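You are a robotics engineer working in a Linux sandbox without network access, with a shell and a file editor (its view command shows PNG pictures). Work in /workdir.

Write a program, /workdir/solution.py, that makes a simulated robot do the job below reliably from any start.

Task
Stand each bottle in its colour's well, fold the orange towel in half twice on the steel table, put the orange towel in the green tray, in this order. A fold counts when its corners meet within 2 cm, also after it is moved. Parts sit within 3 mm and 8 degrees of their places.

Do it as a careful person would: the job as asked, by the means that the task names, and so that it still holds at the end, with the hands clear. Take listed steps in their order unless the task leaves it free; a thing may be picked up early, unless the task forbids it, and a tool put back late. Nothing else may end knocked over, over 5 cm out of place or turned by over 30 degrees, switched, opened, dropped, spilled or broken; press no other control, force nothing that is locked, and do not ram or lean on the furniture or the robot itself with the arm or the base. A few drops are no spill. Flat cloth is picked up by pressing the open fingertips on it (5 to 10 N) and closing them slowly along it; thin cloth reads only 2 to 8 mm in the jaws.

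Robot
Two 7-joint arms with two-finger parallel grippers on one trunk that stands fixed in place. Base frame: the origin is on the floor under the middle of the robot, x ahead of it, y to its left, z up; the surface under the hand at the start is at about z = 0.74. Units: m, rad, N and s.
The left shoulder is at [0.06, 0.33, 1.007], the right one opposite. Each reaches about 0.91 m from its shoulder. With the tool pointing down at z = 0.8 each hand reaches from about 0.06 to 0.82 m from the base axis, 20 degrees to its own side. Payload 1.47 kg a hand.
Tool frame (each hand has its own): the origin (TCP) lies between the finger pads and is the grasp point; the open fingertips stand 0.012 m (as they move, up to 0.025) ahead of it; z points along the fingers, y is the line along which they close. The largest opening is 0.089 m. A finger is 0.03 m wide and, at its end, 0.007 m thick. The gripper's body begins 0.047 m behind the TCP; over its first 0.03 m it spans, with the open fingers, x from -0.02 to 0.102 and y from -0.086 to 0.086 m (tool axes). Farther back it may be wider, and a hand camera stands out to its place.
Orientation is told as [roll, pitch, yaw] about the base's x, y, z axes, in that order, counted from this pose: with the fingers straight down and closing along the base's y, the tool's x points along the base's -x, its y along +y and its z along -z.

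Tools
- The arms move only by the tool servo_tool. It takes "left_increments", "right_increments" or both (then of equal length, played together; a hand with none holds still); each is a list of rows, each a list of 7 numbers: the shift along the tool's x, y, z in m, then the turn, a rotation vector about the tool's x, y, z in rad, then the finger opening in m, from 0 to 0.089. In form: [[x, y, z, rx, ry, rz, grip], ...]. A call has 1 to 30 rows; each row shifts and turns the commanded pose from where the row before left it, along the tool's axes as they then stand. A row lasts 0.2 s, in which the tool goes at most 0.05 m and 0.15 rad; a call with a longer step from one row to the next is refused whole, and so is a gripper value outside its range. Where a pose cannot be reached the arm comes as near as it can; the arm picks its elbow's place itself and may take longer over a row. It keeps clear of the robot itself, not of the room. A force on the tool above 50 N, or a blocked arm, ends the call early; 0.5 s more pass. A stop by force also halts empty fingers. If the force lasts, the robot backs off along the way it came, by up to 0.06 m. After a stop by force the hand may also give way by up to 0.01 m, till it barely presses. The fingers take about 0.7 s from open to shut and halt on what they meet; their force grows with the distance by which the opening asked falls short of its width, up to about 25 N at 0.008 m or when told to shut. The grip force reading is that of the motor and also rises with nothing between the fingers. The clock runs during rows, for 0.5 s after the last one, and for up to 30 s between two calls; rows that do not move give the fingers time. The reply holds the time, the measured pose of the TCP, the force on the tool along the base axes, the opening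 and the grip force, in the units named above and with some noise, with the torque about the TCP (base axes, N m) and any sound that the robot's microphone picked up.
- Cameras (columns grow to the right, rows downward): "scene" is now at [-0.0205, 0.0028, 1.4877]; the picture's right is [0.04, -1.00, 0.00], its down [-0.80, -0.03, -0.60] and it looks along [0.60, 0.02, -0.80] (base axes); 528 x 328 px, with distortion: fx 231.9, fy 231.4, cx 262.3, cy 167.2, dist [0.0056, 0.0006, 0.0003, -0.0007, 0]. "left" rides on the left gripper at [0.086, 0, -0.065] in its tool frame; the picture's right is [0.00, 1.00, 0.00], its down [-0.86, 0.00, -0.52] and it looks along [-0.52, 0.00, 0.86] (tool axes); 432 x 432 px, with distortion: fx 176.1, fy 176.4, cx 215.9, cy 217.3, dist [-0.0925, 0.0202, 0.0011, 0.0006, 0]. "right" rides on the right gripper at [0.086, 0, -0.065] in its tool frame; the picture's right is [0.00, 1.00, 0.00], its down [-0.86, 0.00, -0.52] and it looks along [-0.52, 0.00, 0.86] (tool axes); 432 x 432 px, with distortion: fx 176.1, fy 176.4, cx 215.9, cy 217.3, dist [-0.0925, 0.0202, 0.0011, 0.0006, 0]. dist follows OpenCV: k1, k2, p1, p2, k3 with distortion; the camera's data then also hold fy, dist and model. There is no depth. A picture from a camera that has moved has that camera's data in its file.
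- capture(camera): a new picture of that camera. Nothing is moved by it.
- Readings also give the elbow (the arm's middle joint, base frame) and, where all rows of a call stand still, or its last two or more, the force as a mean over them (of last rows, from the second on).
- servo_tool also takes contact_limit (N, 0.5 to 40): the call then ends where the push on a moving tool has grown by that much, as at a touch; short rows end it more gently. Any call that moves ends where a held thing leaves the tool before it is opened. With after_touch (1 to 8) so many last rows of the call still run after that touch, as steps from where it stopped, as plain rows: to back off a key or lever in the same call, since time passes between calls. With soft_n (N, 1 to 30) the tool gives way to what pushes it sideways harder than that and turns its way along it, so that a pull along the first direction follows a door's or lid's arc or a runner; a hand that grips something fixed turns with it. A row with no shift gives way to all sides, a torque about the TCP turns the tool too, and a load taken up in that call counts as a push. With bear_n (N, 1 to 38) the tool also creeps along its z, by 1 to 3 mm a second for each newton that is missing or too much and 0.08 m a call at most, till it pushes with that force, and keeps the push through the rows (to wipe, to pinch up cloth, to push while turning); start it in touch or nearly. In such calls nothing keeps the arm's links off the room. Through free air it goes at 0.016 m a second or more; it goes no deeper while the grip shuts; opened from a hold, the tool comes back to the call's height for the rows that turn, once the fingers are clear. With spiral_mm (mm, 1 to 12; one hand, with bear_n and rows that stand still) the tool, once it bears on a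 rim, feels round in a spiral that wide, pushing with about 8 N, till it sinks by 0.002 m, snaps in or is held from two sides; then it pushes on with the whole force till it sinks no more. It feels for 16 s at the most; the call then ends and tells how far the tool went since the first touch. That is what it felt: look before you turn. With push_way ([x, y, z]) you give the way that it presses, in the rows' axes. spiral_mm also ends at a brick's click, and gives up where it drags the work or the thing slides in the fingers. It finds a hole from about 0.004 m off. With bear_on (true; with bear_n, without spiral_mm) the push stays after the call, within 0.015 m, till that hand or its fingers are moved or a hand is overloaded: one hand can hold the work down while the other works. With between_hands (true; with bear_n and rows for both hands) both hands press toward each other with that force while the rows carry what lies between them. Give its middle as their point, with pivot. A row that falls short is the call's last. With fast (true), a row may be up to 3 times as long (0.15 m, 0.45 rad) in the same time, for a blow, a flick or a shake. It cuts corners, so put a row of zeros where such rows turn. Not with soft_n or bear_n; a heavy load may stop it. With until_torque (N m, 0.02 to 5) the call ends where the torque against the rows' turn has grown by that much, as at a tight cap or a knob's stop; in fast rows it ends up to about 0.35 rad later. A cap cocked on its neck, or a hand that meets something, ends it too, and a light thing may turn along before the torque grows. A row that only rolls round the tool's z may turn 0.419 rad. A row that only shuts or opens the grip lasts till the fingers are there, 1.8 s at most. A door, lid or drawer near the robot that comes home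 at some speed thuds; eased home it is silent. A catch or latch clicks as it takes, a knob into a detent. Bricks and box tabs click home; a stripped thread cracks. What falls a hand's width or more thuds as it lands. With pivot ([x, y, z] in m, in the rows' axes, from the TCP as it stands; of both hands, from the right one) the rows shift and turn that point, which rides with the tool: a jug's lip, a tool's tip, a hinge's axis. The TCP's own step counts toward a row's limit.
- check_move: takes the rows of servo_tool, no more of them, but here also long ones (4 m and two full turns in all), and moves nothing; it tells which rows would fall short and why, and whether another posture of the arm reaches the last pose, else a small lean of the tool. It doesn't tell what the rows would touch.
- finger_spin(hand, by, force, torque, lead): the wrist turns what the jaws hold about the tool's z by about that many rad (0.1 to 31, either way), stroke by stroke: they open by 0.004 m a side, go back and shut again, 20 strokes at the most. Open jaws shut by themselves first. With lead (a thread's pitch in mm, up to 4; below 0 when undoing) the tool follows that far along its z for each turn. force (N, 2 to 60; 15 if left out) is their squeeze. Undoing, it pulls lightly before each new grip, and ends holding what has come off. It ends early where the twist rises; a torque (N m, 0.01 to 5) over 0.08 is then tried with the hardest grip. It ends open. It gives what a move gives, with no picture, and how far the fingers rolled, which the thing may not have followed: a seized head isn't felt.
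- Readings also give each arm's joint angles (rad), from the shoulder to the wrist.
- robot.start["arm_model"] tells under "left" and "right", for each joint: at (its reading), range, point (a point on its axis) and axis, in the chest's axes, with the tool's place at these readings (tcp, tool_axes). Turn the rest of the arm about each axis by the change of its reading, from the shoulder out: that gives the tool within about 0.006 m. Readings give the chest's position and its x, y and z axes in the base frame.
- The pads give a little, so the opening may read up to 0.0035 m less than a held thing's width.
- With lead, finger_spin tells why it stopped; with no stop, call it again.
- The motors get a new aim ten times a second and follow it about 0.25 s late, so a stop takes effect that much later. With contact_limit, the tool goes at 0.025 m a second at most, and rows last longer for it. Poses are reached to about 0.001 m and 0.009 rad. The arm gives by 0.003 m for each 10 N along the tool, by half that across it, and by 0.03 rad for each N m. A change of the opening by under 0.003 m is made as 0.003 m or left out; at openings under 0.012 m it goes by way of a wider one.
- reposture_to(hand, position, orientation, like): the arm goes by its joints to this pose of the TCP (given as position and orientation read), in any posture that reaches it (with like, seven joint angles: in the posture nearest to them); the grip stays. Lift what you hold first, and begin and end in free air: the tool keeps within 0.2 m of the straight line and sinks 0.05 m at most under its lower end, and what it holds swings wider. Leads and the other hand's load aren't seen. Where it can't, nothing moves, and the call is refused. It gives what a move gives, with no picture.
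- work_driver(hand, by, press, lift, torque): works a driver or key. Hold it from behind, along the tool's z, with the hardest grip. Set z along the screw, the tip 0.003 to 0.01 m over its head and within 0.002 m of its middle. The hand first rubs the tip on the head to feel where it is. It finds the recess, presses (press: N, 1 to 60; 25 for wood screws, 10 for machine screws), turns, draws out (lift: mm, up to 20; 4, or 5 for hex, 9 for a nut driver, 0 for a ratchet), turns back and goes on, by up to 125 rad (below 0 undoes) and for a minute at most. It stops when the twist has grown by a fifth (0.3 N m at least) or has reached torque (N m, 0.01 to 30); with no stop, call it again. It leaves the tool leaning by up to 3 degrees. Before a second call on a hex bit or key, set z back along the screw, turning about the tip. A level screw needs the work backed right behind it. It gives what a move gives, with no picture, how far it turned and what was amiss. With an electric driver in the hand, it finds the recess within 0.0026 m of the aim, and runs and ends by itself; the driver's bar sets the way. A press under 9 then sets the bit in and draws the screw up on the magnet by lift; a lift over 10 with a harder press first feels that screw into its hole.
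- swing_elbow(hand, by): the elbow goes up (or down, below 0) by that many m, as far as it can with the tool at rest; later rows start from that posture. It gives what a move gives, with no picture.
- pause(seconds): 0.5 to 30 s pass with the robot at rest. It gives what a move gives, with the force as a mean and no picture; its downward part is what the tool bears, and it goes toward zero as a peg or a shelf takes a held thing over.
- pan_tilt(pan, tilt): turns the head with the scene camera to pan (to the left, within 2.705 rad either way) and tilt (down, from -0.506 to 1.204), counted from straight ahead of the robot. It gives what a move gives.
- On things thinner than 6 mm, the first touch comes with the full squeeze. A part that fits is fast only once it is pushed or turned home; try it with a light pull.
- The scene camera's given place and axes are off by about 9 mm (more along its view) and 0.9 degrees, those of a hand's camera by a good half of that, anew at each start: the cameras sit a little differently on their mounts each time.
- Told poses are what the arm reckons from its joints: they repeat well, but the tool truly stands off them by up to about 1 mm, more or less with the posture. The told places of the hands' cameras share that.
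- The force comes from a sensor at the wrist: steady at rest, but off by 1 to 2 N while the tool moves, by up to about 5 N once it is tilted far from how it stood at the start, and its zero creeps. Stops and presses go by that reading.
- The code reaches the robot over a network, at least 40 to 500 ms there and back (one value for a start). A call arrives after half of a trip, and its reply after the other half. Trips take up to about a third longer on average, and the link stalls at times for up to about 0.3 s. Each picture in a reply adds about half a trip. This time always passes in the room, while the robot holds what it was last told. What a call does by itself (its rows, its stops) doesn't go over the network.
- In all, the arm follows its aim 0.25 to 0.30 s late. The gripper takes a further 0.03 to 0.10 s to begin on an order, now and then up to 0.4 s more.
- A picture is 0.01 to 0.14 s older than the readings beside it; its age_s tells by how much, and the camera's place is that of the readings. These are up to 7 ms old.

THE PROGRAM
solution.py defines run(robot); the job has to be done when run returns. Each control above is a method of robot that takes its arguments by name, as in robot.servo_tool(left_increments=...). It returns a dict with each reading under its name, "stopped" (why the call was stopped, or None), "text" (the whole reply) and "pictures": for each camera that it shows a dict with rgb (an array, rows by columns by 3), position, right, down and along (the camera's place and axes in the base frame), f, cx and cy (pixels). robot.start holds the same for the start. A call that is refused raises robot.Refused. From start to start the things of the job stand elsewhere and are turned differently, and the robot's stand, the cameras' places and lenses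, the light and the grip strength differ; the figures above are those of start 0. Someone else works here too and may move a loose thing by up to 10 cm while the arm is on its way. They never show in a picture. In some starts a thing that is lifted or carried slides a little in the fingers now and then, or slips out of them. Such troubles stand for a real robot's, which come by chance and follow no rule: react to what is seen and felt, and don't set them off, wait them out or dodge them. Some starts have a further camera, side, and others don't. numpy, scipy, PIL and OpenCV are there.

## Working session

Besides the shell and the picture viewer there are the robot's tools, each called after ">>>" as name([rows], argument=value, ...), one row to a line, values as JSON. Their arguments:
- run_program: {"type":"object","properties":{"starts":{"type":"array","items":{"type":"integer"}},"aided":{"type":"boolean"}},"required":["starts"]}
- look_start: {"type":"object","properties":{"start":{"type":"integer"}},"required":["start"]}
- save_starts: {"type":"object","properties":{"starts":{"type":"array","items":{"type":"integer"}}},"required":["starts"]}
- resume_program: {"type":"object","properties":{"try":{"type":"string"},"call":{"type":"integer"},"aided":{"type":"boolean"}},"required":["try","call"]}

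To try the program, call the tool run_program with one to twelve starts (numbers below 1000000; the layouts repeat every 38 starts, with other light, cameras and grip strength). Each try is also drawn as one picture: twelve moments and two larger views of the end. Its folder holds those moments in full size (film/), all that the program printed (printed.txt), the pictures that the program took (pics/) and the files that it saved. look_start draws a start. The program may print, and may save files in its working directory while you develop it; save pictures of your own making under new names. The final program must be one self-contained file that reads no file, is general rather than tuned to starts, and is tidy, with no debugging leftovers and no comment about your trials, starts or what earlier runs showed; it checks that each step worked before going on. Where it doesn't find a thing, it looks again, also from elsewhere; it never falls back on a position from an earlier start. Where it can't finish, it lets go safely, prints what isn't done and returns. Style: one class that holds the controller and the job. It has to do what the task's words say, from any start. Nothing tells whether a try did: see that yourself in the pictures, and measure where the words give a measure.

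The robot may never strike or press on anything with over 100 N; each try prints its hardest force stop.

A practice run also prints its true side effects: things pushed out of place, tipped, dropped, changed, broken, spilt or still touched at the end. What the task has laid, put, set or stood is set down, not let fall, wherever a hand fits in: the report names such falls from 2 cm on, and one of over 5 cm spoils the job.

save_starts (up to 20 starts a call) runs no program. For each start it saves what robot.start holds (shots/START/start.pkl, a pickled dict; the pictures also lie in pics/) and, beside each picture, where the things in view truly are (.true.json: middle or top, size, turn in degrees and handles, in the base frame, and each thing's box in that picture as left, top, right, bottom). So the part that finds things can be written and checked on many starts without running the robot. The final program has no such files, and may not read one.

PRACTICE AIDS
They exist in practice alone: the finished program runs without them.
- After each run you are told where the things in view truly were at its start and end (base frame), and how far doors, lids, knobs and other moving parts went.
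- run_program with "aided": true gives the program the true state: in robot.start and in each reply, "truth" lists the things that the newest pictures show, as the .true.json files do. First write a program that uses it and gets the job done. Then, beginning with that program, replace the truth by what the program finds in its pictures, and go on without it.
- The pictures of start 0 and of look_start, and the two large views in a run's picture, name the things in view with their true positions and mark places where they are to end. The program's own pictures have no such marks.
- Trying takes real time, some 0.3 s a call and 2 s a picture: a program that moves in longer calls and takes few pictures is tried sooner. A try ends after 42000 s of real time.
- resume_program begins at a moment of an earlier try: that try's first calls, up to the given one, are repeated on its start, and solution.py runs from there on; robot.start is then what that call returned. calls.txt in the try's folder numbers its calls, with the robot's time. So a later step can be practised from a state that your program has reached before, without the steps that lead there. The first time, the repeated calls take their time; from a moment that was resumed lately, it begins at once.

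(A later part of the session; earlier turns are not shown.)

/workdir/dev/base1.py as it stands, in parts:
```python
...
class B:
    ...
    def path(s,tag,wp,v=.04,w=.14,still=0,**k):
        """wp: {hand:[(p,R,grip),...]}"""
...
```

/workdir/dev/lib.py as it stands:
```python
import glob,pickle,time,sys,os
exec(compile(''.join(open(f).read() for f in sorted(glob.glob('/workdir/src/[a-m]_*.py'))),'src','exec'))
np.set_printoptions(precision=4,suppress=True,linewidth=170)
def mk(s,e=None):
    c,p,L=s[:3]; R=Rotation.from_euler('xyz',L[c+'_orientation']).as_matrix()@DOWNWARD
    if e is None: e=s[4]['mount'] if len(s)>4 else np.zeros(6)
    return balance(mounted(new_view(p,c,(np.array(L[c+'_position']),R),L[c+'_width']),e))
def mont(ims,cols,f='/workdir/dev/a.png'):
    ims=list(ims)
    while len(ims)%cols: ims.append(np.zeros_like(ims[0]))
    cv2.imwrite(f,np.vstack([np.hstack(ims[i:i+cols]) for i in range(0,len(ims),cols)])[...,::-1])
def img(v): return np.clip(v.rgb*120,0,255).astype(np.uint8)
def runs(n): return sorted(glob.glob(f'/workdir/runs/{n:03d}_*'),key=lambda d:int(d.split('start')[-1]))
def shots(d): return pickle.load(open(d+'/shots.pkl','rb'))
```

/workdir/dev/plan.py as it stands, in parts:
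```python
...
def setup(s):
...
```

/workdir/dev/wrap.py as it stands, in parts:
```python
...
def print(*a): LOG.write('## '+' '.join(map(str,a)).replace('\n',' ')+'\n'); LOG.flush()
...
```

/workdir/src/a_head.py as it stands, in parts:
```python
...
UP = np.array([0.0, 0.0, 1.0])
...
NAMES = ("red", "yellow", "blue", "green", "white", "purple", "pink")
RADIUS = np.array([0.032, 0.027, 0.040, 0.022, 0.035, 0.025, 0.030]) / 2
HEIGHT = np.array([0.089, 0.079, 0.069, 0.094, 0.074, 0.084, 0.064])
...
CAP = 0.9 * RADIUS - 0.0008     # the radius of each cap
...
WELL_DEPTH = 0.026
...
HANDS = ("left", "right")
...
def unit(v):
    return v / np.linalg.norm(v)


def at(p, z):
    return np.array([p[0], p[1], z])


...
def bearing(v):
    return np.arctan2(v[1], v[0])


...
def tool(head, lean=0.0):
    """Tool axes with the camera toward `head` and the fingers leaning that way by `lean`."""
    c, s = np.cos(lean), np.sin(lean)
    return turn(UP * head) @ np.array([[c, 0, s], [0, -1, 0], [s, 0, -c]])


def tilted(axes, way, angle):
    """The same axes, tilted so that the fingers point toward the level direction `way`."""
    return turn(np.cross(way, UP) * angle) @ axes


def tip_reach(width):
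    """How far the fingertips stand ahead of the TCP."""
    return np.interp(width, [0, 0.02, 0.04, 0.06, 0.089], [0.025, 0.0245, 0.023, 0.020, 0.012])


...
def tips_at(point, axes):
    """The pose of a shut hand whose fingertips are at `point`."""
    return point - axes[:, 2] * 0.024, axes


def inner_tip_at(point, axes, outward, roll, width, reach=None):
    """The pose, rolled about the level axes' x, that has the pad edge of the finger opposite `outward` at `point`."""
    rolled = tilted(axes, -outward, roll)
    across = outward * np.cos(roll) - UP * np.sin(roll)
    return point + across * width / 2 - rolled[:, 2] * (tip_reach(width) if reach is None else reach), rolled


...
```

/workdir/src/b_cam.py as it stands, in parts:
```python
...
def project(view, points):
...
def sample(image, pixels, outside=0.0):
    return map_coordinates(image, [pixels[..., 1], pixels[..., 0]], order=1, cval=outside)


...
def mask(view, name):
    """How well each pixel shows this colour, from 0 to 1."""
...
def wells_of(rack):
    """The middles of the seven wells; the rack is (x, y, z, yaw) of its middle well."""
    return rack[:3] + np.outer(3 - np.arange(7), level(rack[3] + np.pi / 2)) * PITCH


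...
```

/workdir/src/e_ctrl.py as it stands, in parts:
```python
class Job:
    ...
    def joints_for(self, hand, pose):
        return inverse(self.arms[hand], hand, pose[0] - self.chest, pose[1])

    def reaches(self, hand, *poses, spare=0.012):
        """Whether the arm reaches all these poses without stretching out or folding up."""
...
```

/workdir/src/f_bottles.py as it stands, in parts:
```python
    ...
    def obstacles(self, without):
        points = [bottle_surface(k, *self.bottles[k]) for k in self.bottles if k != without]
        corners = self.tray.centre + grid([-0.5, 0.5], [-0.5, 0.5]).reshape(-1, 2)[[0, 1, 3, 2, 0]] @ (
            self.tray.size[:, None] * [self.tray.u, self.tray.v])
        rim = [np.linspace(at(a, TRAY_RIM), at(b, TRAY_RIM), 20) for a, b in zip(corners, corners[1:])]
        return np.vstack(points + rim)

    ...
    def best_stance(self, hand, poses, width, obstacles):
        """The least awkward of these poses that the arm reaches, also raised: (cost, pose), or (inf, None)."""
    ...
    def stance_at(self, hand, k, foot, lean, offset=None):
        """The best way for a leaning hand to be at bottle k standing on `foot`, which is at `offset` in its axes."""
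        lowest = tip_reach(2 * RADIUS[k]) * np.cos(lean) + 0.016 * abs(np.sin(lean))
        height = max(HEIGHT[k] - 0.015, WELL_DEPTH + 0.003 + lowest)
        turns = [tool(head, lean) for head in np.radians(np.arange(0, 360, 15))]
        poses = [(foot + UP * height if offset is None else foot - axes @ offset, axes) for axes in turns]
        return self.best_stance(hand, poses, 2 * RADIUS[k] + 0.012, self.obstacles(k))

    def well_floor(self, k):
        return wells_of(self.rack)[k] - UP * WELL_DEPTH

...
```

```bash
cd /workdir/dev && cat mock.py | cut -c1-240; cat truth.py
```

```text
"""Crude stand-in robot: catches coding errors only. usage: mock.py layout [events]"""
import sys,os,pickle,colorsys,numpy as np
os.makedirs('/tmp/mock',exist_ok=True); sys.path.insert(0,'/workdir/dev')
from truth import things
TH=things(int(sys.argv[1])); EV=dict(a.split('=') for a in sys.argv[2:]); os.chdir('/tmp/mock')
exec(compile(open('/workdir/solution.py').read(),'/workdir/solution.py','exec'))
COL=np.array([[170,25,20],[200,165,20],[40,90,200],[40,140,45],[225,225,222],[115,45,170],[220,90,135]],float)
class Mock:
    class Refused(Exception): pass
    def __init__(s):
        s.start=pickle.load(open(f'/workdir/shots/{sys.argv[1]}/start.pkl','rb')); s.t=0; s.n={}
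        s.P={h:(np.array(s.start[h+'_position']),Rotation.from_euler('xyz',s.start[h+'_orientation']).as_matrix()@DOWNWARD) for h in HANDS}
        s.w={h:OPEN for h in HANDS}; s.held={}; s.cloth=set()
        tb=TH['steel table']['top']; s.rack=np.array([tb[0],tb[1],RACK_TOP,0]); s.wells=wells_of(s.rack)
        s.B={k:(at(TH[n+' care bottle']['centre'],TABLE),UP) for k,n in enumerate(NAMES)}
        C=np.array(TH['orange towel']['own_corners']); s.towel=[at(C.mean(0),TABLE),unit(at(C[1]+C[2]-C[0]-C[3],0)),TOWEL.copy()]
        s.towel[0][0]=min(s.towel[0][0],tb[0]-.2)
        s.tray=[at(TH['tray']['top'],TABLE),level(wrap(np.radians(TH['tray']['yaw']+90),np.pi)),TRAY]
        s.pic=s.start['pictures']['left']; p=s.pic
        K=np.array([[p['f'],0,p['cx']],[0,p['fy'],p['cy']],[0,0,1]]); px=grid(np.arange(432.),np.arange(432.))[...,::-1].reshape(-1,1,2).copy()
        s.rays=np.c_[cv2.undistortPointsIter(px,K,np.array(p['dist']),None,None,(1,12,0)).reshape(-1,2),np.ones(432*432)]
    def event(s,name):
        s.n[name]=s.n.get(name,0)+1; return str(s.n[name]) in EV.get(name,'').split(',')
    def truth(s):
        c,u,z=s.towel; v=np.cross(UP,u)
        return [dict(name=NAMES[k]+' care bottle',centre=(f+a*HEIGHT[k]/2).tolist(),tilt=np.degrees(np.arccos(np.clip(a[2],-1,1)))) for k,(f,a) in s.B.items()]+[dict(name='orange towel',own_corners=[(c+u*z[0]/2+v*z[1]/2).tolist()]*4)]
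    def reply(s,stop=None):
        d={'clock':s.t,'stopped':stop,'text':'','truth':s.truth(),'pictures':{}}
        for h,(p,R) in s.P.items():
            d.update({h+'_position':p.round(4).tolist(),h+'_orientation':Rotation.from_matrix(R@DOWNWARD).as_euler('xyz').tolist(),h+'_width':s.w[h],h+'_ft_force':[0,0,0],h+'_moment':[0,0,0],h+'_gripper_force':25*(h in s.held),h+'_joint ang
        return d
    def floor(s,k,f):
        if np.hypot(*(f-s.wells[k])[:2])<.002: return RACK_TOP-WELL_DEPTH
        return RACK_TOP if abs(f[0]-s.rack[0])<.04 and abs(f[1]-s.rack[1])<.2 else TABLE
    def put(s,h,p,R):
        stop=None
        if h in s.held:
            k,o,a=s.held[h]; f=p+R@o; gap=s.floor(k,f)-f[2]
            if gap>5e-4: p=p+UP*gap; stop='force'
            s.B[k]=p+R@o,R@a
        elif p[2]+R[2,2]*tip_reach(s.w[h])<TABLE-.002: p=at(p,TABLE-R[2,2]*tip_reach(s.w[h])); stop='force'
        s.P[h]=p,R; return stop
    def servo_tool(s,**k):
        rows={h:k[h+'_increments'] for h in HANDS if h+'_increments' in k}; stop=None
        assert len({len(r) for r in rows.values()})==1
        for h,rs in rows.items():
            assert 1<=len(rs)<=30
            for r in rs:
                assert np.isfinite(r).all() and np.linalg.norm(r[:3])<=.05 and np.linalg.norm(r[3:6])<=.15 and 0<=r[6]<=.089,r
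                p,R=s.P[h]; s.t+=.2; stop=s.put(h,p+R@r[:3],R@turn(r[3:6])); p,R=s.P[h]
                if h in s.held:
                    b=s.held[h][0]
                    if r[6]>2*RADIUS[b]:
                        del s.held[h]; f,a=s.B[b]; assert f[2]-s.floor(b,f)<.004,'DROPPED'; s.B[b]=at(f,s.floor(b,f)),UP
                else:
                    for b,(f,a) in s.B.items():
                        o,ax=(f-p)@R,a@R
                        if r[6]<2*RADIUS[b]<=s.w[h]+1e-6 and np.linalg.norm(np.cross(o,ax))<.016 and 0<-o@ax<HEIGHT[b]+.005: s.held[h]=b,o*[1,0,1],ax
                if r[6]<.002 and h not in s.held and p[2]<.78 and s.w[h]>.01 and not s.event('miss'): s.cloth.add(h)
                if r[6]>.01: s.cloth.discard(h)
                s.w[h]=2*RADIUS[s.held[h][0]] if h in s.held else .007 if h in s.cloth else r[6]
                if stop and 'bear_n' not in k: break
                stop=None
            if 'spiral_mm' in k and h in s.held:
                b=s.held[h][0]; d=s.wells[b]-s.B[b][0]
                if np.hypot(*d[:2])<.005: s.put(h,s.P[h][0]+d-UP*.03,s.P[h][1])
            if h not in s.held and s.P[h][0][2]<.9:
                for b,(f,a) in s.B.items():
                    if np.hypot(*(f-s.P[h][0])[:2])<.02 and f[2]<TABLE+.001 and s.event('move'): s.B[b]=f+[-.03,.03,0],a
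        return s.reply(stop)
    def reposture_to(s,hand,position,orientation,like=None):
        s.t+=3; R=Rotation.from_euler('xyz',orientation).as_matrix()@DOWNWARD
        if like is None: print('REFUSED',hand,position); raise s.Refused()
        if hand in s.held:
            k,o,a=s.held[hand]
            if s.event('slide'): T=turn([0,.15,0]); s.held[hand]=k,T@(o-a*.008),T@a
            if s.event('drop'):
                del s.held[hand]; s.w[hand]=0; s.B[k]=at(s.B[k][0]+[-.02,0.02,0],TABLE+RADIUS[k]),level(float(EV.get('yaw',1))); return s.reply('held thing left')
        s.put(hand,np.array(position),R); return s.reply()
    def pause(s,seconds): return s.reply()
    def capture(s,camera):
        p,R=s.P[camera]; o=p+R@CAMERA; A=R@np.array([[0,1,0],[-.8572,0,-.515],[-.515,0,.8572]]).T; d=s.rays@A.T
        im=np.full((len(d),3),120.); dz=np.minimum(d[:,2],-1e-3); depth=(TABLE-o[2])/dz
        def plane(z): t=(z-o[2])/dz; return t,o+d*t[:,None]
        for (c,u,size),z,col in((s.tray,TRAY_RIM,[105,135,85]),(s.towel,TABLE+.003,[230,105,40])):
            if s.cloth and col[0]>200 and size[0]<.2 and (size[1]<.3 or abs(p[1]-c[1]+.1)<.08): continue
            t,X=plane(z); im[(abs((X-c)@np.array([u,np.cross(UP,u)]).T)<size/2).all(1)]=col
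        t,X=plane(RACK_TOP); m=(abs(X-s.rack[:3])[:,:2]<[.033,.195]).all(1); im[m]=60; depth[m]=t[m]
        for k,w in enumerate(s.wells):
            r=np.linalg.norm(X-w,axis=1); im[r<RADIUS[k]+RING]=COL[k]; im[r<RADIUS[k]+.0005]=25
        for k,(f,a) in s.B.items():
            c=f+a*HEIGHT[k]/2-o; I=np.where(np.linalg.norm(np.cross(d,c),axis=1)<.055*np.linalg.norm(d,axis=1))[0]; D=d[I]; q=o-f
            Dp,qp=D-np.outer(D@a,a),q-(q@a)*a
            for r,lo,hi in((RADIUS[k],0,HEIGHT[k]-.015),(CAP[k],HEIGHT[k]-.015,HEIGHT[k])):
                AA=(Dp*Dp).sum(1); BB=Dp@qp; disc=BB*BB-AA*(qp@qp-r*r); t=(-BB-np.sqrt(abs(disc)))/AA; h=q@a+t*(D@a)
                hits=[(t,(disc>0)&(h>lo)&(h<hi),h)]
                for e in(lo,hi): t=(e-q@a)/(D@a+1e-12); hits.append((t,np.linalg.norm(qp+Dp*t[:,None],axis=1)<r,0*t+e))
                for t,m,h in hits:
                    m=m&(t>0)&(t<depth[I]); depth[I[m]]=t[m]
                    im[I[m]]=35 if lo else np.where(((h[m]>.027)&(h[m]<HEIGHT[k]-.026))[:,None],215,COL[k])
        rgb=np.clip(cv2.GaussianBlur(im.reshape(432,432,3),(0,0),.7)+np.random.randn(432,432,3)*2,0,255).astype(np.uint8)
        return {'pictures':{camera:{**s.pic,'rgb':rgb,'position':o,'right':A[:,0],'down':A[:,1],'along':A[:,2]}},'truth':s.truth()}
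M=Mock()
def hook(name,after):
    old=getattr(Job,name)
    def new(self,*a,**k):
        n=M.n.get('miss',0); r=old(self,*a,**k)
        if not set(map(str,range(n+1,M.n.get('miss',0)+1)))&set(EV.get('miss','').split(',')): after(self,*a)
        return r
    setattr(Job,name,new)
hook('first_fold',lambda j: setattr(M,'towel',[j.strip_place()+AHEAD*.07,AHEAD,TOWEL/[2,1]]))
hook('second_fold',lambda j: setattr(M,'towel',[M.towel[0]+LEFT*.1,AHEAD,TOWEL/2]))
hook('lay_packet',lambda j,h,c,way: setattr(M,'towel',[at(c,TABLE),np.cross(way,UP),TOWEL/2]))
run(M)
sys.stdout.write('seated %s t=%.0f\n'%([int(np.linalg.norm(M.B[k][0]-M.wells[k]+UP*WELL_DEPTH)<.003) for k in range(7)],M.t))
import json,numpy as np
def things(s):
    th={}
    for c in ['scene','left','right']:
        for t in json.load(open(f'/workdir/shots/{s}/pics/000_{c}.true.json'))['things']: th[t['name']]=t
    return th
```

```bash
cd /workdir/dev && cat > t17.py <<'E'
from lib import *
def parts(view,k,foot):
    r,h=RADIUS[k],HEIGHT[k]; toward=unit(at(view.at-foot,0)); side=np.cross(UP,toward)
    def seen(name,heights,radius): return sample(mask(view,name),project(view,np.array([foot+UP*t+radius*(side*s+toward*np.sqrt(1-s*s)) for t in heights for s in(-.6,0,.6)]))).mean()
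    return seen('white',np.linspace(.031,h-.029,3),r),seen('dark',[h-.009,h-.004],CAP[k]),seen(NAMES[k],[h-.023,h-.018],r)
for d in runs(19)+runs(20):
    S=shots(d)
    I=[i for i,s in enumerate(S) if 'find_towel' in s[4]['where'] and 'fold_the_towel' in s[4]['where']][:1]+[i for i,s in enumerate(S) if 'uncover_wells' in s[4]['where']][-1:]
    for n,i in enumerate(I):
        s=S[i]; v=mk(s,S[I[0]][4]['mount']); W=wells_of(S[I[0]][4]['rack'])-UP*WELL_DEPTH
        print(d[-3:],'full ' if n==0 else 'empty',' '.join('%d,%d,%d'%tuple(np.round(np.array(parts(v,k,W[k]))*9)) for k in range(7)),'| sunk',' '.join('%d,%d,%d'%tuple(np.round(np.array(parts(v,k,W[k]-UP*.025))*9)) for k in range(7)) if n==0 else '')
E
python3 t17.py; cat > t18.py <<'E'
from plan import *
seen=set()
for s in range(38):
    j=setup(s); key=tuple(j.rack[:2].round(2))
    if key in seen: continue
    seen.add(key); out=[]
    for k in range(7): j.bottles[k]=j.well_floor(k),UP
    for k in range(7):
        c=[(j.stance_at(h,k,j.well_floor(k),l)[0]+1.2*l,h[0],l) for h in HANDS for l in(0,.25,.45,.6)]
        out.append(NAMES[k][:2]+':'+'/'.join('%s%.1f@%.2g'%(h,*min((x[0],x[2]) for x in c if x[1]==h)) for h in 'lr').replace('inf@0','-'))
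    print(s,key[0],key[1],' '.join(out),flush=True)
E
python3 t18.py
```

```text
760 full  7,6,9 6,6,9 6,7,5 6,8,5 6,9,9 7,8,8 3,5,6 | sunk 3,0,0 0,0,2 1,0,9 3,0,0 3,0,5 1,0,0 3,0,5
760 empty 0,0,1 0,0,1 0,2,2 2,0,0 0,0,1 2,0,0 0,0,8 | sunk 
774 full  6,6,9 5,4,8 5,8,5 6,8,4 6,9,8 6,8,6 3,7,7 | sunk 2,0,0 0,0,3 0,0,9 2,1,0 3,0,3 0,0,0 1,0,7
774 empty 0,0,1 0,0,6 0,2,0 1,0,0 0,0,0 1,0,1 0,0,5 | sunk 
799 full  0,0,1 6,2,7 5,7,4 7,6,2 7,5,9 7,7,5 2,4,4 | sunk 1,0,1 1,0,4 2,0,9 4,0,0 4,0,6 2,0,0 4,0,7
799 empty 0,0,2 0,0,3 0,3,0 3,0,0 0,0,0 1,0,1 0,0,1 | sunk 
801 full  6,2,9 5,1,6 6,7,4 6,5,1 6,6,8 5,6,3 2,2,5 | sunk 3,0,0 2,0,3 2,0,9 4,0,0 5,0,7 2,0,0 6,0,7
801 empty 0,0,1 0,0,2 0,1,1 3,0,0 0,0,2 2,0,1 0,0,3 | sunk 
804 full  7,5,9 5,4,7 5,7,5 6,8,4 7,8,9 6,6,5 3,4,6 | sunk 3,0,0 1,0,2 1,0,9 4,0,0 4,0,7 2,0,0 5,0,6
804 empty 0,0,1 0,0,7 0,2,3 3,0,0 0,0,1 1,0,1 0,0,8 | sunk 
806 full  7,5,9 5,4,8 6,7,5 6,7,5 8,8,9 7,7,5 5,5,8 | sunk 4,0,0 2,0,2 3,0,8 5,1,0 6,0,7 3,0,0 7,0,7
806 empty 1,0,0 0,0,5 0,1,3 4,0,0 0,0,3 2,0,0 0,0,5 | sunk 
810 full  6,4,9 4,4,8 3,8,6 5,8,4 6,7,9 6,7,7 6,7,8 | sunk 3,0,0 1,0,2 1,0,9 3,1,0 4,0,6 1,0,0 3,0,8
810 empty 0,0,1 0,0,5 0,2,0 3,0,0 0,0,2 2,0,0 0,0,4 | sunk 
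811 full  8,7,9 6,4,9 5,8,6 5,8,4 6,9,9 6,8,6 4,6,6 | sunk 3,0,0 0,0,3 0,0,9 3,1,0 4,0,4 1,0,0 2,0,7
811 empty 0,0,1 0,0,7 0,2,0 2,0,0 0,0,1 1,0,1 0,0,4 | sunk 
819 full  6,4,8 5,2,7 5,6,4 6,6,4 7,8,9 5,5,4 3,4,5 | sunk 2,0,0 0,0,5 0,0,9 2,0,0 2,0,7 0,0,0 1,0,5
819 empty 0,3,1 0,0,8 0,3,0 1,0,0 0,0,0 0,0,2 0,1,4 | sunk 
823 full  6,4,8 4,2,7 5,6,4 6,7,5 7,7,9 7,6,7 4,5,9 | sunk 2,0,0 0,0,4 1,0,9 3,0,0 5,0,7 2,0,0 4,0,8
823 empty 0,0,1 0,0,7 0,1,4 3,0,0 1,0,3 1,0,1 0,0,9 | sunk 
824 full  7,5,9 6,4,8 7,8,5 7,7,4 7,8,9 7,6,5 6,4,5 | sunk 4,0,0 2,0,3 2,0,9 4,0,0 5,0,7 2,0,0 6,0,7
824 empty 0,0,1 0,0,2 0,2,1 3,0,0 0,0,1 2,0,0 0,0,7 | sunk 
827 full  7,4,9 4,1,7 8,8,5 7,6,2 9,5,9 7,6,4 4,3,4 | sunk 4,0,0 2,0,3 2,0,8 5,0,0 5,0,9 4,0,0 8,0,5
827 empty 0,0,1 0,0,6 0,2,0 3,0,0 0,0,1 1,0,1 0,0,5 | sunk 
830 full  7,5,9 5,4,8 7,8,5 7,7,4 8,6,9 7,7,5 5,5,6 | sunk 3,0,0 1,0,2 1,0,8 4,0,0 4,0,8 2,0,0 4,0,7
830 empty 0,0,1 0,0,5 0,2,1 3,0,0 0,0,1 1,0,1 0,0,4 | sunk 
831 full  7,4,9 5,2,7 7,7,5 6,6,3 7,7,9 7,7,5 0,0,8 | sunk 4,0,0 2,0,2 3,0,9 4,0,0 6,0,6 3,0,0 8,0,6
831 empty 0,0,1 0,0,3 0,2,0 4,0,0 0,0,1 1,0,1 0,0,2 | sunk 
0 0.69 0.05 re:l0.3@0/r2.3@0.6 ye:l0.4@0/r0.9@0.45 bl:l1.0@0/r- gr:l0.1@0/r0.4@0.25 wh:l2.1@0.25/r1.0@0.25 pu:l0.6@0.45/r0.2@0 pi:l2.0@0.6/r0.7@0
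1 0.69 -0.05 re:l0.3@0/r0.6@0.45 ye:l0.4@0/r0.6@0.25 bl:l1.2@0.25/r3.8@0.25 gr:l0.4@0.25/r0.1@0 wh:l-/r0.7@0 pu:l0.9@0.6/r0.2@0 pi:l-/r0.7@0
2 0.69 0.0 re:l0.3@0/r0.8@0.6 ye:l0.4@0/r0.7@0.45 bl:l1.0@0/r- gr:l0.4@0.25/r0.4@0.25 wh:l2.1@0.25/r0.7@0 pu:l0.6@0.45/r0.2@0 pi:l-/r0.7@0
4 0.74 0.0 re:l0.6@0.25/r- ye:l0.7@0.25/r1.9@0.6 bl:l1.2@0.25/r- gr:l0.6@0.45/r0.6@0.45 wh:l-/r1.0@0.25 pu:l1.6@0.6/r0.5@0.25 pi:l-/r0.7@0.45
5 0.69 -0.15 re:l0.6@0.25/r0.6@0.25 ye:l0.6@0.25/r0.4@0 bl:l2.0@0.45/r0.9@0 gr:l0.7@0.45/r0.1@0 wh:l-/r0.7@0 pu:l-/r0.2@0 pi:l-/r0.7@0
6 0.79 -0.05 re:l0.7@0.45/r- ye:l-/r- bl:l-/r- gr:l1.1@0.6/r0.8@0.45 wh:l-/r2.2@0.45 pu:l-/r0.9@0.6 pi:l-/r0.7@0.45
9 0.74 -0.05 re:l0.6@0.25/r1.1@0.6 ye:l0.7@0.25/r0.9@0.45 bl:l2.0@0.45/r- gr:l0.7@0.45/r0.6@0.45 wh:l-/r1.0@0.25 pu:l-/r0.5@0.25 pi:l-/r0.7@0
12 0.79 -0.1 re:l0.7@0.45/r- ye:l-/r1.9@0.6 bl:l-/r- gr:l-/r0.8@0.6 wh:l-/r2.2@0.45 pu:l-/r0.9@0.6 pi:l-/r0.8@0.45
13 0.69 -0.1 re:l0.3@0/r0.6@0.45 ye:l0.6@0.25/r0.6@0.25 bl:l1.2@0.25/r0.9@0 gr:l0.6@0.45/r0.1@0 wh:l-/r0.7@0 pu:l-/r0.2@0 pi:l-/r0.7@0
26 0.74 0.05 re:l0.3@0/r- ye:l0.7@0.25/r- bl:l1.2@0.25/r- gr:l0.6@0.45/r0.8@0.6 wh:l-/r2.2@0.45 pu:l0.7@0.45/r0.5@0.25 pi:l-/r0.7@0.45
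29 0.79 0.05 re:l0.7@0.45/r- ye:l-/r- bl:l2.2@0.45/r- gr:l0.8@0.45/r1.4@0.6 wh:l-/r- pu:l-/r1.0@0.45 pi:l-/r0.7@0.45
33 0.74 -0.1 re:l0.6@0.25/r0.6@0.45 ye:l2.2@0.45/r0.7@0.45 bl:l2.2@0.45/r- gr:l0.9@0.6/r0.4@0.25 wh:l-/r1.0@0.25 pu:l-/r0.2@0 pi:l-/r0.7@0
```

```bash
cd /workdir && cat > dev/moved.py <<'E'
import glob,sys,numpy as np
for r in sys.argv[1:]:
  for d in sorted(glob.glob(f'/workdir/runs/{int(r):03d}_*')):
    last={}; cur=None; prev=''
    for l in open(d+'/log.txt'):
        t=l.split()
        if t[0]=='##' and t[1] in('red','yellow','blue','green','white','purple','pink'): cur=t[1]; grabbed=False
        if t[0]=='##' and t[1]=='bottles': cur='towel'; grabbed=True
        if t[0][0].isdigit():
            prev=l
            if 'take_bottle' in l and 'contact_limit' in l: grabbed=True
        if t[0]=='T':
            v=np.array(eval(t[2])); o=last.get(t[1]); last[t[1]]=v
            if o is not None and abs(o-v).max()>.008 and not(t[1]==cur and grabbed) and 'uncover' not in prev and 'find_patch' not in prev: print(d.split('start')[-1],cur,t[1],o.tolist() if o.ndim==1 else '',v.tolist() if o.ndim==1 else (v-o).mean(0).round(3),prev[:50].strip())
E
python3 dev/moved.py 19 20; grep -h "" runs/018_start760/log.txt | head -3 | cut -c1-200
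```

```text
774 None towel  [-0.058 -0.001 -0.016] 13 pic3 right look<look_from
799 towel red [0.472, 0.033, 0.757, 0.091] [0.433, 0.054, 0.757, 0.089] 477 pic146 right lifts_whole<lift_packet
799 towel red [0.433, 0.054, 0.757, 0.089] [0.408, 0.082, 0.756, 0.09] 486 pic147 right peek<put_towel_in_tray
811 blue blue [0.372, 0.216, 0.774, 0.0] [0.396, 0.297, 0.774, 0.0] 67 pic24 right bottle_under<take_bottle
824 blue blue [0.517, 0.569, 0.774, 0.0] [0.428, 0.589, 0.774, 0.0] 68 pic25 left bottle_under<take_bottle
1 4 reposture<find_the_rack r rep p[0.4199, -0.35, 1.0201] F[0.0, 0.2, -0.2] M[-0.04, -0.01, -0.01] w0.0888 g0 q[-0.1, -0.8, -0.0, 2.8, 0.1, 0.7, -0.1]  
   T red [0.562,0.313,0.784,0.0]
   T yellow [0.361,0.324,0.779,0.0]
```

```bash
cd /workdir/dev && cat > t18.py <<'E'
from plan import *
seen=set()
def st(self,hand,k,foot,lean,rise,gap):
    lowest = tip_reach(2 * RADIUS[k]) * np.cos(lean) + 0.016 * abs(np.sin(lean))
    height = max(HEIGHT[k] - 0.015+rise, WELL_DEPTH + 0.003 + lowest)
    poses = [(foot + UP * height, tool(head, lean)) for head in np.radians(np.arange(0, 360, 15))]
    return self.best_stance(hand, poses, 2 * RADIUS[k] + gap, self.obstacles(k))
for s in (6,12,29,33,26):
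    j=setup(s); key=tuple(j.rack[:2].round(2))
    for k in range(7): j.bottles[k]=j.well_floor(k),UP
    for rise,gap in((0,.008),(.006,.008),(.01,.008),(.01,.012)):
      out=[]
      for k in range(7):
        c=[(st(j,h,k,j.well_floor(k),l,rise,gap)[0]+1.2*l,h[0],l) for h in HANDS for l in(0,.25,.45,.6)]
        out.append(NAMES[k][:2]+':'+'/'.join('%s%.1f@%.2g'%(h,*min((x[0],x[2]) for x in c if x[1]==h)) for h in 'lr').replace('inf@0','-'))
      print(s,rise,gap,' '.join(out),flush=True)
E
python3 t18.py; python3 - <<'E'
import sys; sys.path.insert(0,'/workdir/dev')
from plan import *
for s in range(38):
    j=setup(s); out=[]
    for sign,r,t in((-1,.75,.03),(-1,.55,.022),(1,.55,.022),(1,.35,.014)):
        way=j.tray.u*sign; ax=tool(bearing(way)-np.pi/2); I=j.tray.centre+way*.053; R=tilted(ax,-way,r); H=R if sign<0 else ax
        out.append(''.join(str(int(j.reaches('right',p,spare=.005))) for p in(inner_tip_at(I+UP*(t+.004),ax,way,-r,.008),tips_at(I-way*.02+UP*.05,H),tips_at(I-way*.173+UP*.227,H))))
    print(s,j.tray.centre[:2].round(2),round(np.degrees(bearing(j.tray.u))),*out,end=' | ' if s%2==0 else '\n')
E
```

```text
6 0 0.008 re:l0.7@0.45/r- ye:l-/r- bl:l-/r- gr:l0.9@0.6/r0.6@0.45 wh:l-/r2.2@0.45 pu:l-/r0.9@0.45 pi:l-/r0.7@0.45
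6 0.006 0.008 re:l0.6@0.45/r- ye:l2.0@0.45/r2.2@0.6 bl:l-/r- gr:l0.8@0.6/r0.6@0.45 wh:l-/r1.3@0.45 pu:l-/r0.6@0.45 pi:l-/r0.7@0.45
6 0.01 0.008 re:l0.6@0.45/r- ye:l1.6@0.6/r1.5@0.6 bl:l2.6@0.6/r- gr:l0.7@0.6/r0.6@0.45 wh:l-/r1.0@0.45 pu:l-/r0.6@0.45 pi:l-/r0.7@0.45
6 0.01 0.012 re:l0.6@0.45/r- ye:l1.9@0.6/r1.9@0.6 bl:l2.7@0.6/r- gr:l0.8@0.6/r0.6@0.45 wh:l-/r1.0@0.45 pu:l-/r0.7@0.45 pi:l-/r0.7@0.45
12 0 0.008 re:l0.7@0.45/r- ye:l-/r2.0@0.6 bl:l-/r- gr:l-/r0.6@0.45 wh:l-/r2.2@0.45 pu:l-/r0.9@0.45 pi:l-/r0.7@0.45
12 0.006 0.008 re:l0.6@0.45/r1.9@0.6 ye:l2.4@0.6/r1.4@0.6 bl:l-/r- gr:l-/r0.6@0.45 wh:l-/r1.3@0.45 pu:l-/r0.6@0.45 pi:l-/r0.7@0.45
12 0.01 0.008 re:l0.6@0.45/r1.4@0.6 ye:l1.6@0.6/r1.3@0.6 bl:l-/r- gr:l-/r0.5@0.45 wh:l-/r1.0@0.45 pu:l-/r0.6@0.45 pi:l-/r0.7@0.45
12 0.01 0.012 re:l0.7@0.45/r1.4@0.6 ye:l1.9@0.6/r1.3@0.6 bl:l-/r- gr:l-/r0.6@0.45 wh:l-/r1.0@0.45 pu:l-/r0.7@0.45 pi:l-/r0.7@0.45
29 0 0.008 re:l0.7@0.45/r- ye:l-/r- bl:l2.1@0.45/r- gr:l0.6@0.45/r1.4@0.6 wh:l-/r- pu:l-/r0.9@0.45 pi:l-/r0.6@0.45
29 0.006 0.008 re:l0.6@0.45/r- ye:l1.6@0.45/r- bl:l1.7@0.45/r- gr:l0.6@0.45/r0.8@0.6 wh:l-/r- pu:l2.1@0.6/r0.6@0.45 pi:l-/r0.6@0.45
29 0.01 0.008 re:l0.6@0.45/r- ye:l1.5@0.45/r- bl:l1.2@0.45/r- gr:l0.6@0.45/r0.7@0.6 wh:l-/r2.3@0.6 pu:l1.4@0.6/r0.6@0.45 pi:l-/r0.6@0.45
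29 0.01 0.012 re:l0.6@0.45/r- ye:l1.5@0.45/r- bl:l1.3@0.45/r- gr:l0.6@0.45/r0.8@0.6 wh:l-/r2.3@0.6 pu:l1.3@0.6/r0.7@0.45 pi:l-/r0.7@0.45
33 0 0.008 re:l0.5@0.25/r0.6@0.45 ye:l2.1@0.45/r0.6@0.45 bl:l2.1@0.45/r- gr:l0.8@0.6/r0.4@0.25 wh:l-/r0.9@0.25 pu:l-/r0.2@0 pi:l-/r0.6@0
33 0.006 0.008 re:l0.6@0.25/r0.6@0.45 ye:l0.8@0.45/r0.6@0.45 bl:l1.6@0.45/r1.9@0.25 gr:l0.8@0.6/r0.4@0.25 wh:l-/r0.7@0.25 pu:l-/r0.1@0 pi:l-/r0.6@0
33 0.01 0.008 re:l0.5@0.25/r0.6@0.45 ye:l0.7@0.45/r0.6@0.45 bl:l1.2@0.45/r1.1@0.25 gr:l0.8@0.6/r0.4@0.25 wh:l-/r0.7@0.25 pu:l-/r0.4@0.25 pi:l-/r0.5@0
33 0.01 0.012 re:l0.5@0.25/r0.6@0.45 ye:l0.7@0.45/r0.6@0.45 bl:l1.3@0.45/r1.1@0.25 gr:l0.8@0.6/r0.4@0.25 wh:l-/r0.8@0.25 pu:l-/r0.4@0.25 pi:l-/r0.6@0
26 0 0.008 re:l0.2@0/r- ye:l0.6@0.25/r- bl:l1.1@0.25/r- gr:l0.6@0.45/r0.7@0.45 wh:l-/r2.1@0.45 pu:l0.7@0.45/r0.5@0.25 pi:l-/r0.6@0.45
26 0.006 0.008 re:l0.1@0/r- ye:l0.5@0.25/r- bl:l1.0@0.25/r- gr:l0.4@0.25/r0.6@0.45 wh:l-/r1.0@0.45 pu:l0.6@0.45/r0.6@0.45 pi:l-/r0.6@0.45
26 0.01 0.008 re:l0.4@0.25/r- ye:l0.4@0.25/r- bl:l0.9@0.25/r- gr:l0.4@0.25/r0.6@0.45 wh:l2.0@0.45/r0.7@0.45 pu:l0.6@0.45/r0.6@0.45 pi:l-/r0.6@0.45
26 0.01 0.012 re:l0.4@0.25/r- ye:l0.4@0.25/r- bl:l0.9@0.25/r- gr:l0.4@0.25/r0.6@0.45 wh:l2.0@0.45/r0.8@0.45 pu:l0.6@0.45/r0.6@0.45 pi:l-/r0.7@0.45
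0 [ 0.58 -0.38] 6 101 101 011 111 | 1 [ 0.64 -0.46] 16 001 101 111 111
2 [ 0.58 -0.38] 22 101 101 111 111 | 3 [ 0.6  -0.48] -21 111 111 111 111
4 [ 0.61 -0.4 ] -4 111 111 111 111 | 5 [ 0.52 -0.54] 20 100 101 111 111
6 [ 0.72 -0.42] -2 011 011 111 111 | 7 [ 0.54 -0.4 ] -7 111 111 111 111
8 [ 0.51 -0.45] 4 101 101 111 111 | 9 [ 0.64 -0.46] -4 011 111 111 111
10 [ 0.63 -0.35] -25 111 111 011 111 | 11 [ 0.58 -0.39] -21 111 111 011 111
12 [ 0.7  -0.52] -15 011 011 111 111 | 13 [ 0.58 -0.43] 1 101 101 111 111
14 [ 0.61 -0.44] -24 111 111 111 111 | 15 [ 0.61 -0.46] 14 101 101 111 111
16 [ 0.62 -0.44] 3 101 101 111 111 | 17 [ 0.57 -0.45] -19 111 111 111 111
18 [ 0.55 -0.4 ] -4 111 111 111 111 | 19 [ 0.56 -0.48] 12 101 101 111 111
20 [ 0.61 -0.43] 23 101 101 111 111 | 21 [ 0.5  -0.31] -13 111 111 011 111
22 [ 0.55 -0.47] 16 101 101 111 111 | 23 [ 0.55 -0.48] -21 111 111 111 111
24 [ 0.61 -0.42] 0 111 101 111 111 | 25 [ 0.52 -0.37] -11 111 111 111 111
26 [ 0.58 -0.29] -4 111 111 111 111 | 27 [ 0.63 -0.44] -23 011 111 111 111
28 [ 0.66 -0.44] -6 011 111 111 111 | 29 [ 0.72 -0.35] 16 001 011 111 111
30 [ 0.62 -0.35] 22 101 101 111 111 | 31 [ 0.62 -0.44] -11 111 111 111 111
32 [ 0.6  -0.48] -15 111 111 111 111 | 33 [ 0.68 -0.49] -15 011 011 111 111
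34 [ 0.62 -0.46] 1 101 101 111 111 | 35 [ 0.5  -0.38] 17 101 101 111 111
36 [ 0.56 -0.42] 8 101 101 111 111 | 37 [ 0.59 -0.47] -12 111 111 111 111
```

```bash
cd /workdir && sed -n '/^def run/,$p' runs/016_start37/solution.py | cut -c1-220; for d in $(ls -d runs/016_* | sort -t't' -k3 -n); do grep variant $d/log.txt | cut -c9- | tr '\n' ' '; python3 - $d <<'E'
import sys,numpy as np
out=[]
for l in open(sys.argv[1]+'/log.txt'):
    t=l.split()
    if t and t[0]=='TOWEL' and t[1][:4]=='free' and t[1][4]!='1':
        C=np.array(eval(t[2])); C=((C-C[3])*1000).round().astype(int); out.append(t[1][4]+':'+' '.join('%d,%d,%d'%tuple(c) for c in C[:3]))
print(' | '.join(out))
E
done
```

```text
def run(robot):
    b=B(robot); var=variant(robot); rng=np.random.default_rng(var+90); J=lambda: np.r_[rng.uniform(-.0015,.0015,2),0]
    D4,dz4,F4,lev,q4=[(.046,.007,10,3,.058),(.046,.007,6,0,.058),(.036,.007,10,3,.058),(.046,.009,10,0,.058),(.056,.007,10,3,.058),(.046,.005,10,0,.058),
                      (.046,.007,10,3,.04),(.046,.007,6,3,.058),(.036,.007,6,0,.04),(.028,.007,10,3,.058),(.046,.007,14,3,.058),(.046,.007,10,0,.04)][var]
    roll=.45; mode=var%3
    print('variant',var,mode,D4,dz4,F4,lev,q4)
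    C=b.towel(); c=C.mean(0); K,idx,u,v,a=frame(C)
    tray=[t for t in robot.start['truth'] if t['name']=='tray'][0]
    b.repost('right',[.45,-.3,1.0],tool(0)); b.repost('left',[.45,.25,1.0],tool(0))
    T={'left':((K['NL']+K['FL'])/2-v*.02+J(),tool(a-np.pi/2)),'right':((K['NR']+K['FR'])/2+v*.02+J(),tool(a+np.pi/2))}
    C=hangfold(b,T,.047,.14,-u,-u*.15,tag='1'); wall('fold1')
    Rc,Lc=C[:2].mean(0),C[2:].mean(0); v=(Lc-Rc)*[1,1,0]; v/=np.linalg.norm(v); u=np.cross(v,[0,0,1]); a=np.arctan2(u[1],u[0]); R=tool(a)
    q=.058; p=Rc-u*q+J(); h='left'
    b.move('right',[.42,-.45,.98],tool(0)); b.move(h,at(p,.88),R)
    if mode==0: pinch(b,{h:(p+v*.02,R)},.048,10); A=.042
    else: edgepinch(b,h,p,-v,R,[0,.044,.036][mode],.0035,10,3,gap=.009); A=[0,.042,.034][mode]
    b.snap(h); C=b.towel('pinched2')
    e=C[2:].mean(0)-u*q; mid=e-v*.21
    b.path('flip',{h:[(tcp(at(mid-v*.03,.74+.19-A),R),R,None),(tcp(at(mid+v*.03,.74+.19-A),R),R,None)]},v=.02); C=b.towel('top2')
    E=C[2:].mean(0)-u*q-v*A; Q=rolled(R,v,roll)
    b.move(h,tcp(at(E,.756+.012*roll),Q),Q,v=.02)
    letgo(b,h,v,R,Q); b.snap(h); C=b.towel('free2'); wall('fold2')
    b.move(h,[.42,.42,.98],tool(0)); h='right'; A=D4; L=.20-A; d=v
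    for n in (4,5,3):
        p=C.mean(0)-u*q4+J(); b.move(h,at(p-d*.02,.88),R)
        edgepinch(b,h,p,d,R,D4,dz4,F4,lev); b.snap(h); b.towel('pinched%d'%n)
        b.move(h,tcp(at(p-d*.12,.74+L+(.07 if n==3 else .045)),R),R,v=.025)
        if n==3: break
        lay(b,h,p-d*(.28-A),-d,L,R,roll,.74); b.snap(h); C=b.towel('free%d'%n); d=-d
        if np.ptp(C@v)>.1: wall('end'); b.save(); return
    ty=np.radians(tray['yaw']+90); tu=np.array([np.cos(ty),np.sin(ty),0]); tu*=np.sign(tu[0]); tc=np.array(tray['top'])
    R2=tool(np.arctan2(tu[1],tu[0])+np.pi/2); E=tc+tu*(.10-A)
    b.move(h,tcp(at(E-tu*(L+.02),.74+L+.07),R2),R2,v=.03,w=.12)
    lay(b,h,E,tu,L,R2,roll*.8,.744)
    b.move(h,at(tc-tu*.05,.90),tool(0,.54),.089); b.snap(h); b.towel('free3'); wall('end')
    b.save()
0 0 0.046 0.007 10 3 0.058 2:-2,1,5 4,4,3 3,5,2 | 4:-7,-28,-12 -1,-25,-10 -1,-10,-9 | 5:-5,3,6 -1,6,3 0,0,2 | 3:21,-6,-11 20,-6,-8 9,-4,-4
1 1 0.046 0.007 6 0 0.058 2:-10,0,5 -3,3,3 0,6,2 | 4:-11,-48,-6 -2,-36,-5 -2,-17,-3 | 5:-19,-202,17 -1,-27,4 0,-11,2
2 2 0.036 0.007 10 3 0.058 2:-10,-200,8 18,-24,3 0,5,2 | 4:17,-187,8 -13,-224,16 -4,4,3
3 0 0.046 0.009 10 0 0.058 2:-6,1,6 1,4,4 0,6,2 | 4:-7,-39,-6 0,-29,-4 -4,-17,-3 | 5:-57,-150,0 -48,-139,1 -62,-43,20
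4 1 0.056 0.007 10 3 0.058 2:-8,1,6 1,4,3 0,6,2 | 4:-18,-47,-6 2,-20,-6 -1,-13,-3 | 5:-8,-13,14 0,-8,3 0,1,2 | 3:25,-8,-15 17,1,-15 14,-5,-12
5 2 0.046 0.005 10 0 0.058 2:16,-214,11 -21,-92,26 0,5,2 | 4:6,-4,-9 -26,-35,-2 4,-2,0 | 5:32,-156,-12 7,-160,-12 4,-6,0
6 0 0.046 0.007 10 3 0.04 2:-8,0,7 -2,4,4 0,5,2 | 4:-11,-220,-1 9,-201,10 15,-181,16
7 1 0.046 0.007 6 3 0.058 2:-4,-2,5 2,2,3 0,5,2 | 4:-8,-28,-6 2,-16,-5 -1,-9,-3 | 5:-5,1,7 -1,2,3 -1,2,1 | 3:28,-14,-7 26,-12,-4 8,-5,-1
8 2 0.036 0.007 6 0 0.04 2:-31,-182,8 -4,-4,3 -1,5,2 | 4:28,-173,12 -56,-164,23 0,5,2
9 0 0.028 0.007 10 3 0.058 2:-6,1,5 1,4,4 0,6,2 | 4:-11,-66,-6 2,-35,-6 -2,-18,-3 | 5:94,-190,0 -3,-12,5 -3,-14,2
10 1 0.046 0.007 14 3 0.058 2:-8,1,5 1,4,3 1,6,2 | 4:84,-235,-1 99,-212,-3 100,-192,0
11 2 0.046 0.007 10 0 0.04 2:-14,-206,7 11,-25,3 0,5,2 | 4:5,14,-7 4,-51,25 17,-30,10 | 5:9,-162,5 -58,-224,-25 8,-198,-26
```

```bash
cd /workdir/dev && python3 - <<'E'
import sys; sys.path.insert(0,'/workdir/dev')
from plan import *
for s in range(38):
    j=setup(s); out=[]
    for sign,r,t in((-1,.7,.03),(-1,.45,.022),(1,.45,.022)):
        way=j.tray.u*sign; ax=tool(bearing(way)-np.pi/2); I=j.tray.centre+way*.053; R=tilted(ax,-way,r); H=tilted(ax,-way,.45) if sign<0 else ax
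        P=(tips_at(I+UP*(t+.004),R),tips_at(I-way*.02+UP*.05,H),tips_at(I-way*.173+UP*.227,H))
        out.append(''.join(str(int(j.reaches('right',p,spare=.005))) for p in P))
        if r==.7: q=[j.joints_for('right',p) for p in P]; qq=' '.join('-' if x is None else '%.1f,%.1f'%(x[4],x[5]) for x in q)
    print(s,j.tray.centre[:2].round(2),round(np.degrees(bearing(j.tray.u))),*out,qq)
E
```

```text
0 [ 0.58 -0.38] 6 011 011 111 - 0.9,0.1 0.1,0.6
1 [ 0.64 -0.46] 16 011 011 011 - 0.8,0.3 0.3,0.8
2 [ 0.58 -0.38] 22 001 001 111 - - 0.3,0.7
3 [ 0.6  -0.48] -21 111 111 011 0.2,-0.6 -0.6,0.0 -0.1,0.7
4 [ 0.61 -0.4 ] -4 111 111 011 -0.1,-0.6 0.3,-0.0 0.0,0.7
5 [ 0.52 -0.54] 20 001 001 111 - - 0.4,0.8
6 [ 0.72 -0.42] -2 111 111 011 -0.4,-0.4 0.3,0.2 0.1,0.9
7 [ 0.54 -0.4 ] -7 111 111 111 -0.1,-0.7 0.7,-0.1 0.0,0.6
8 [ 0.51 -0.45] 4 001 001 111 - - 0.2,0.6
9 [ 0.64 -0.46] -4 111 111 011 -0.4,-0.5 0.5,0.1 0.1,0.7
10 [ 0.63 -0.35] -25 111 111 011 -1.9,0.3 -0.9,0.2 -0.2,0.7
11 [ 0.58 -0.39] -21 111 111 111 -2.4,0.2 -1.0,0.1 -0.2,0.6
12 [ 0.7  -0.52] -15 111 111 011 -0.1,-0.4 0.0,0.2 0.0,0.9
13 [ 0.58 -0.43] 1 011 011 111 - 0.9,0.1 0.1,0.6
14 [ 0.61 -0.44] -24 111 111 011 -2.4,0.2 -0.8,0.1 -0.1,0.7
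15 [ 0.61 -0.46] 14 011 011 011 - 0.9,0.3 0.3,0.7
16 [ 0.62 -0.44] 3 011 111 011 - 0.8,0.1 0.2,0.7
17 [ 0.57 -0.45] -19 111 011 111 0.3,-0.6 -0.8,0.0 -0.1,0.6
18 [ 0.55 -0.4 ] -4 111 111 111 -0.2,-0.7 0.8,-0.0 0.0,0.6
19 [ 0.56 -0.48] 12 001 001 111 - - 0.3,0.7
20 [ 0.61 -0.43] 23 001 001 111 - - 0.3,0.8
21 [ 0.5  -0.31] -13 111 111 111 -2.4,0.3 -1.3,0.1 -0.2,0.6
22 [ 0.55 -0.47] 16 001 001 111 - - 0.3,0.7
23 [ 0.55 -0.48] -21 111 111 111 0.2,-0.7 -0.8,-0.0 -0.1,0.6
24 [ 0.61 -0.42] 0 111 111 011 -0.4,-0.6 0.7,0.1 0.1,0.7
25 [ 0.52 -0.37] -11 111 111 111 0.3,-0.8 -1.2,-0.0 -0.1,0.6
26 [ 0.58 -0.29] -4 111 011 111 0.3,-0.6 -0.9,0.0 -0.1,0.6
27 [ 0.63 -0.44] -23 111 111 011 -2.4,0.2 -0.7,0.1 -0.1,0.7
28 [ 0.66 -0.44] -6 111 111 011 -0.2,-0.5 0.3,0.1 0.0,0.8
29 [ 0.72 -0.35] 16 011 111 011 - 0.6,0.3 0.2,0.9
30 [ 0.62 -0.35] 22 011 011 011 - 0.9,0.2 0.3,0.7
31 [ 0.62 -0.44] -11 111 111 011 -0.0,-0.6 0.0,-0.0 0.0,0.7
32 [ 0.6  -0.48] -15 111 111 011 -0.0,-0.6 0.0,-0.0 0.0,0.7
33 [ 0.68 -0.49] -15 111 111 011 0.0,-0.4 -0.0,0.1 -0.0,0.8
34 [ 0.62 -0.46] 1 011 111 011 - 0.8,0.1 0.2,0.7
35 [ 0.5  -0.38] 17 001 001 111 - - 0.3,0.6
36 [ 0.56 -0.42] 8 011 011 111 - 1.1,0.1 0.2,0.6
37 [ 0.59 -0.47] -12 111 111 011 -0.1,-0.6 0.4,-0.0 0.0,0.6
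```

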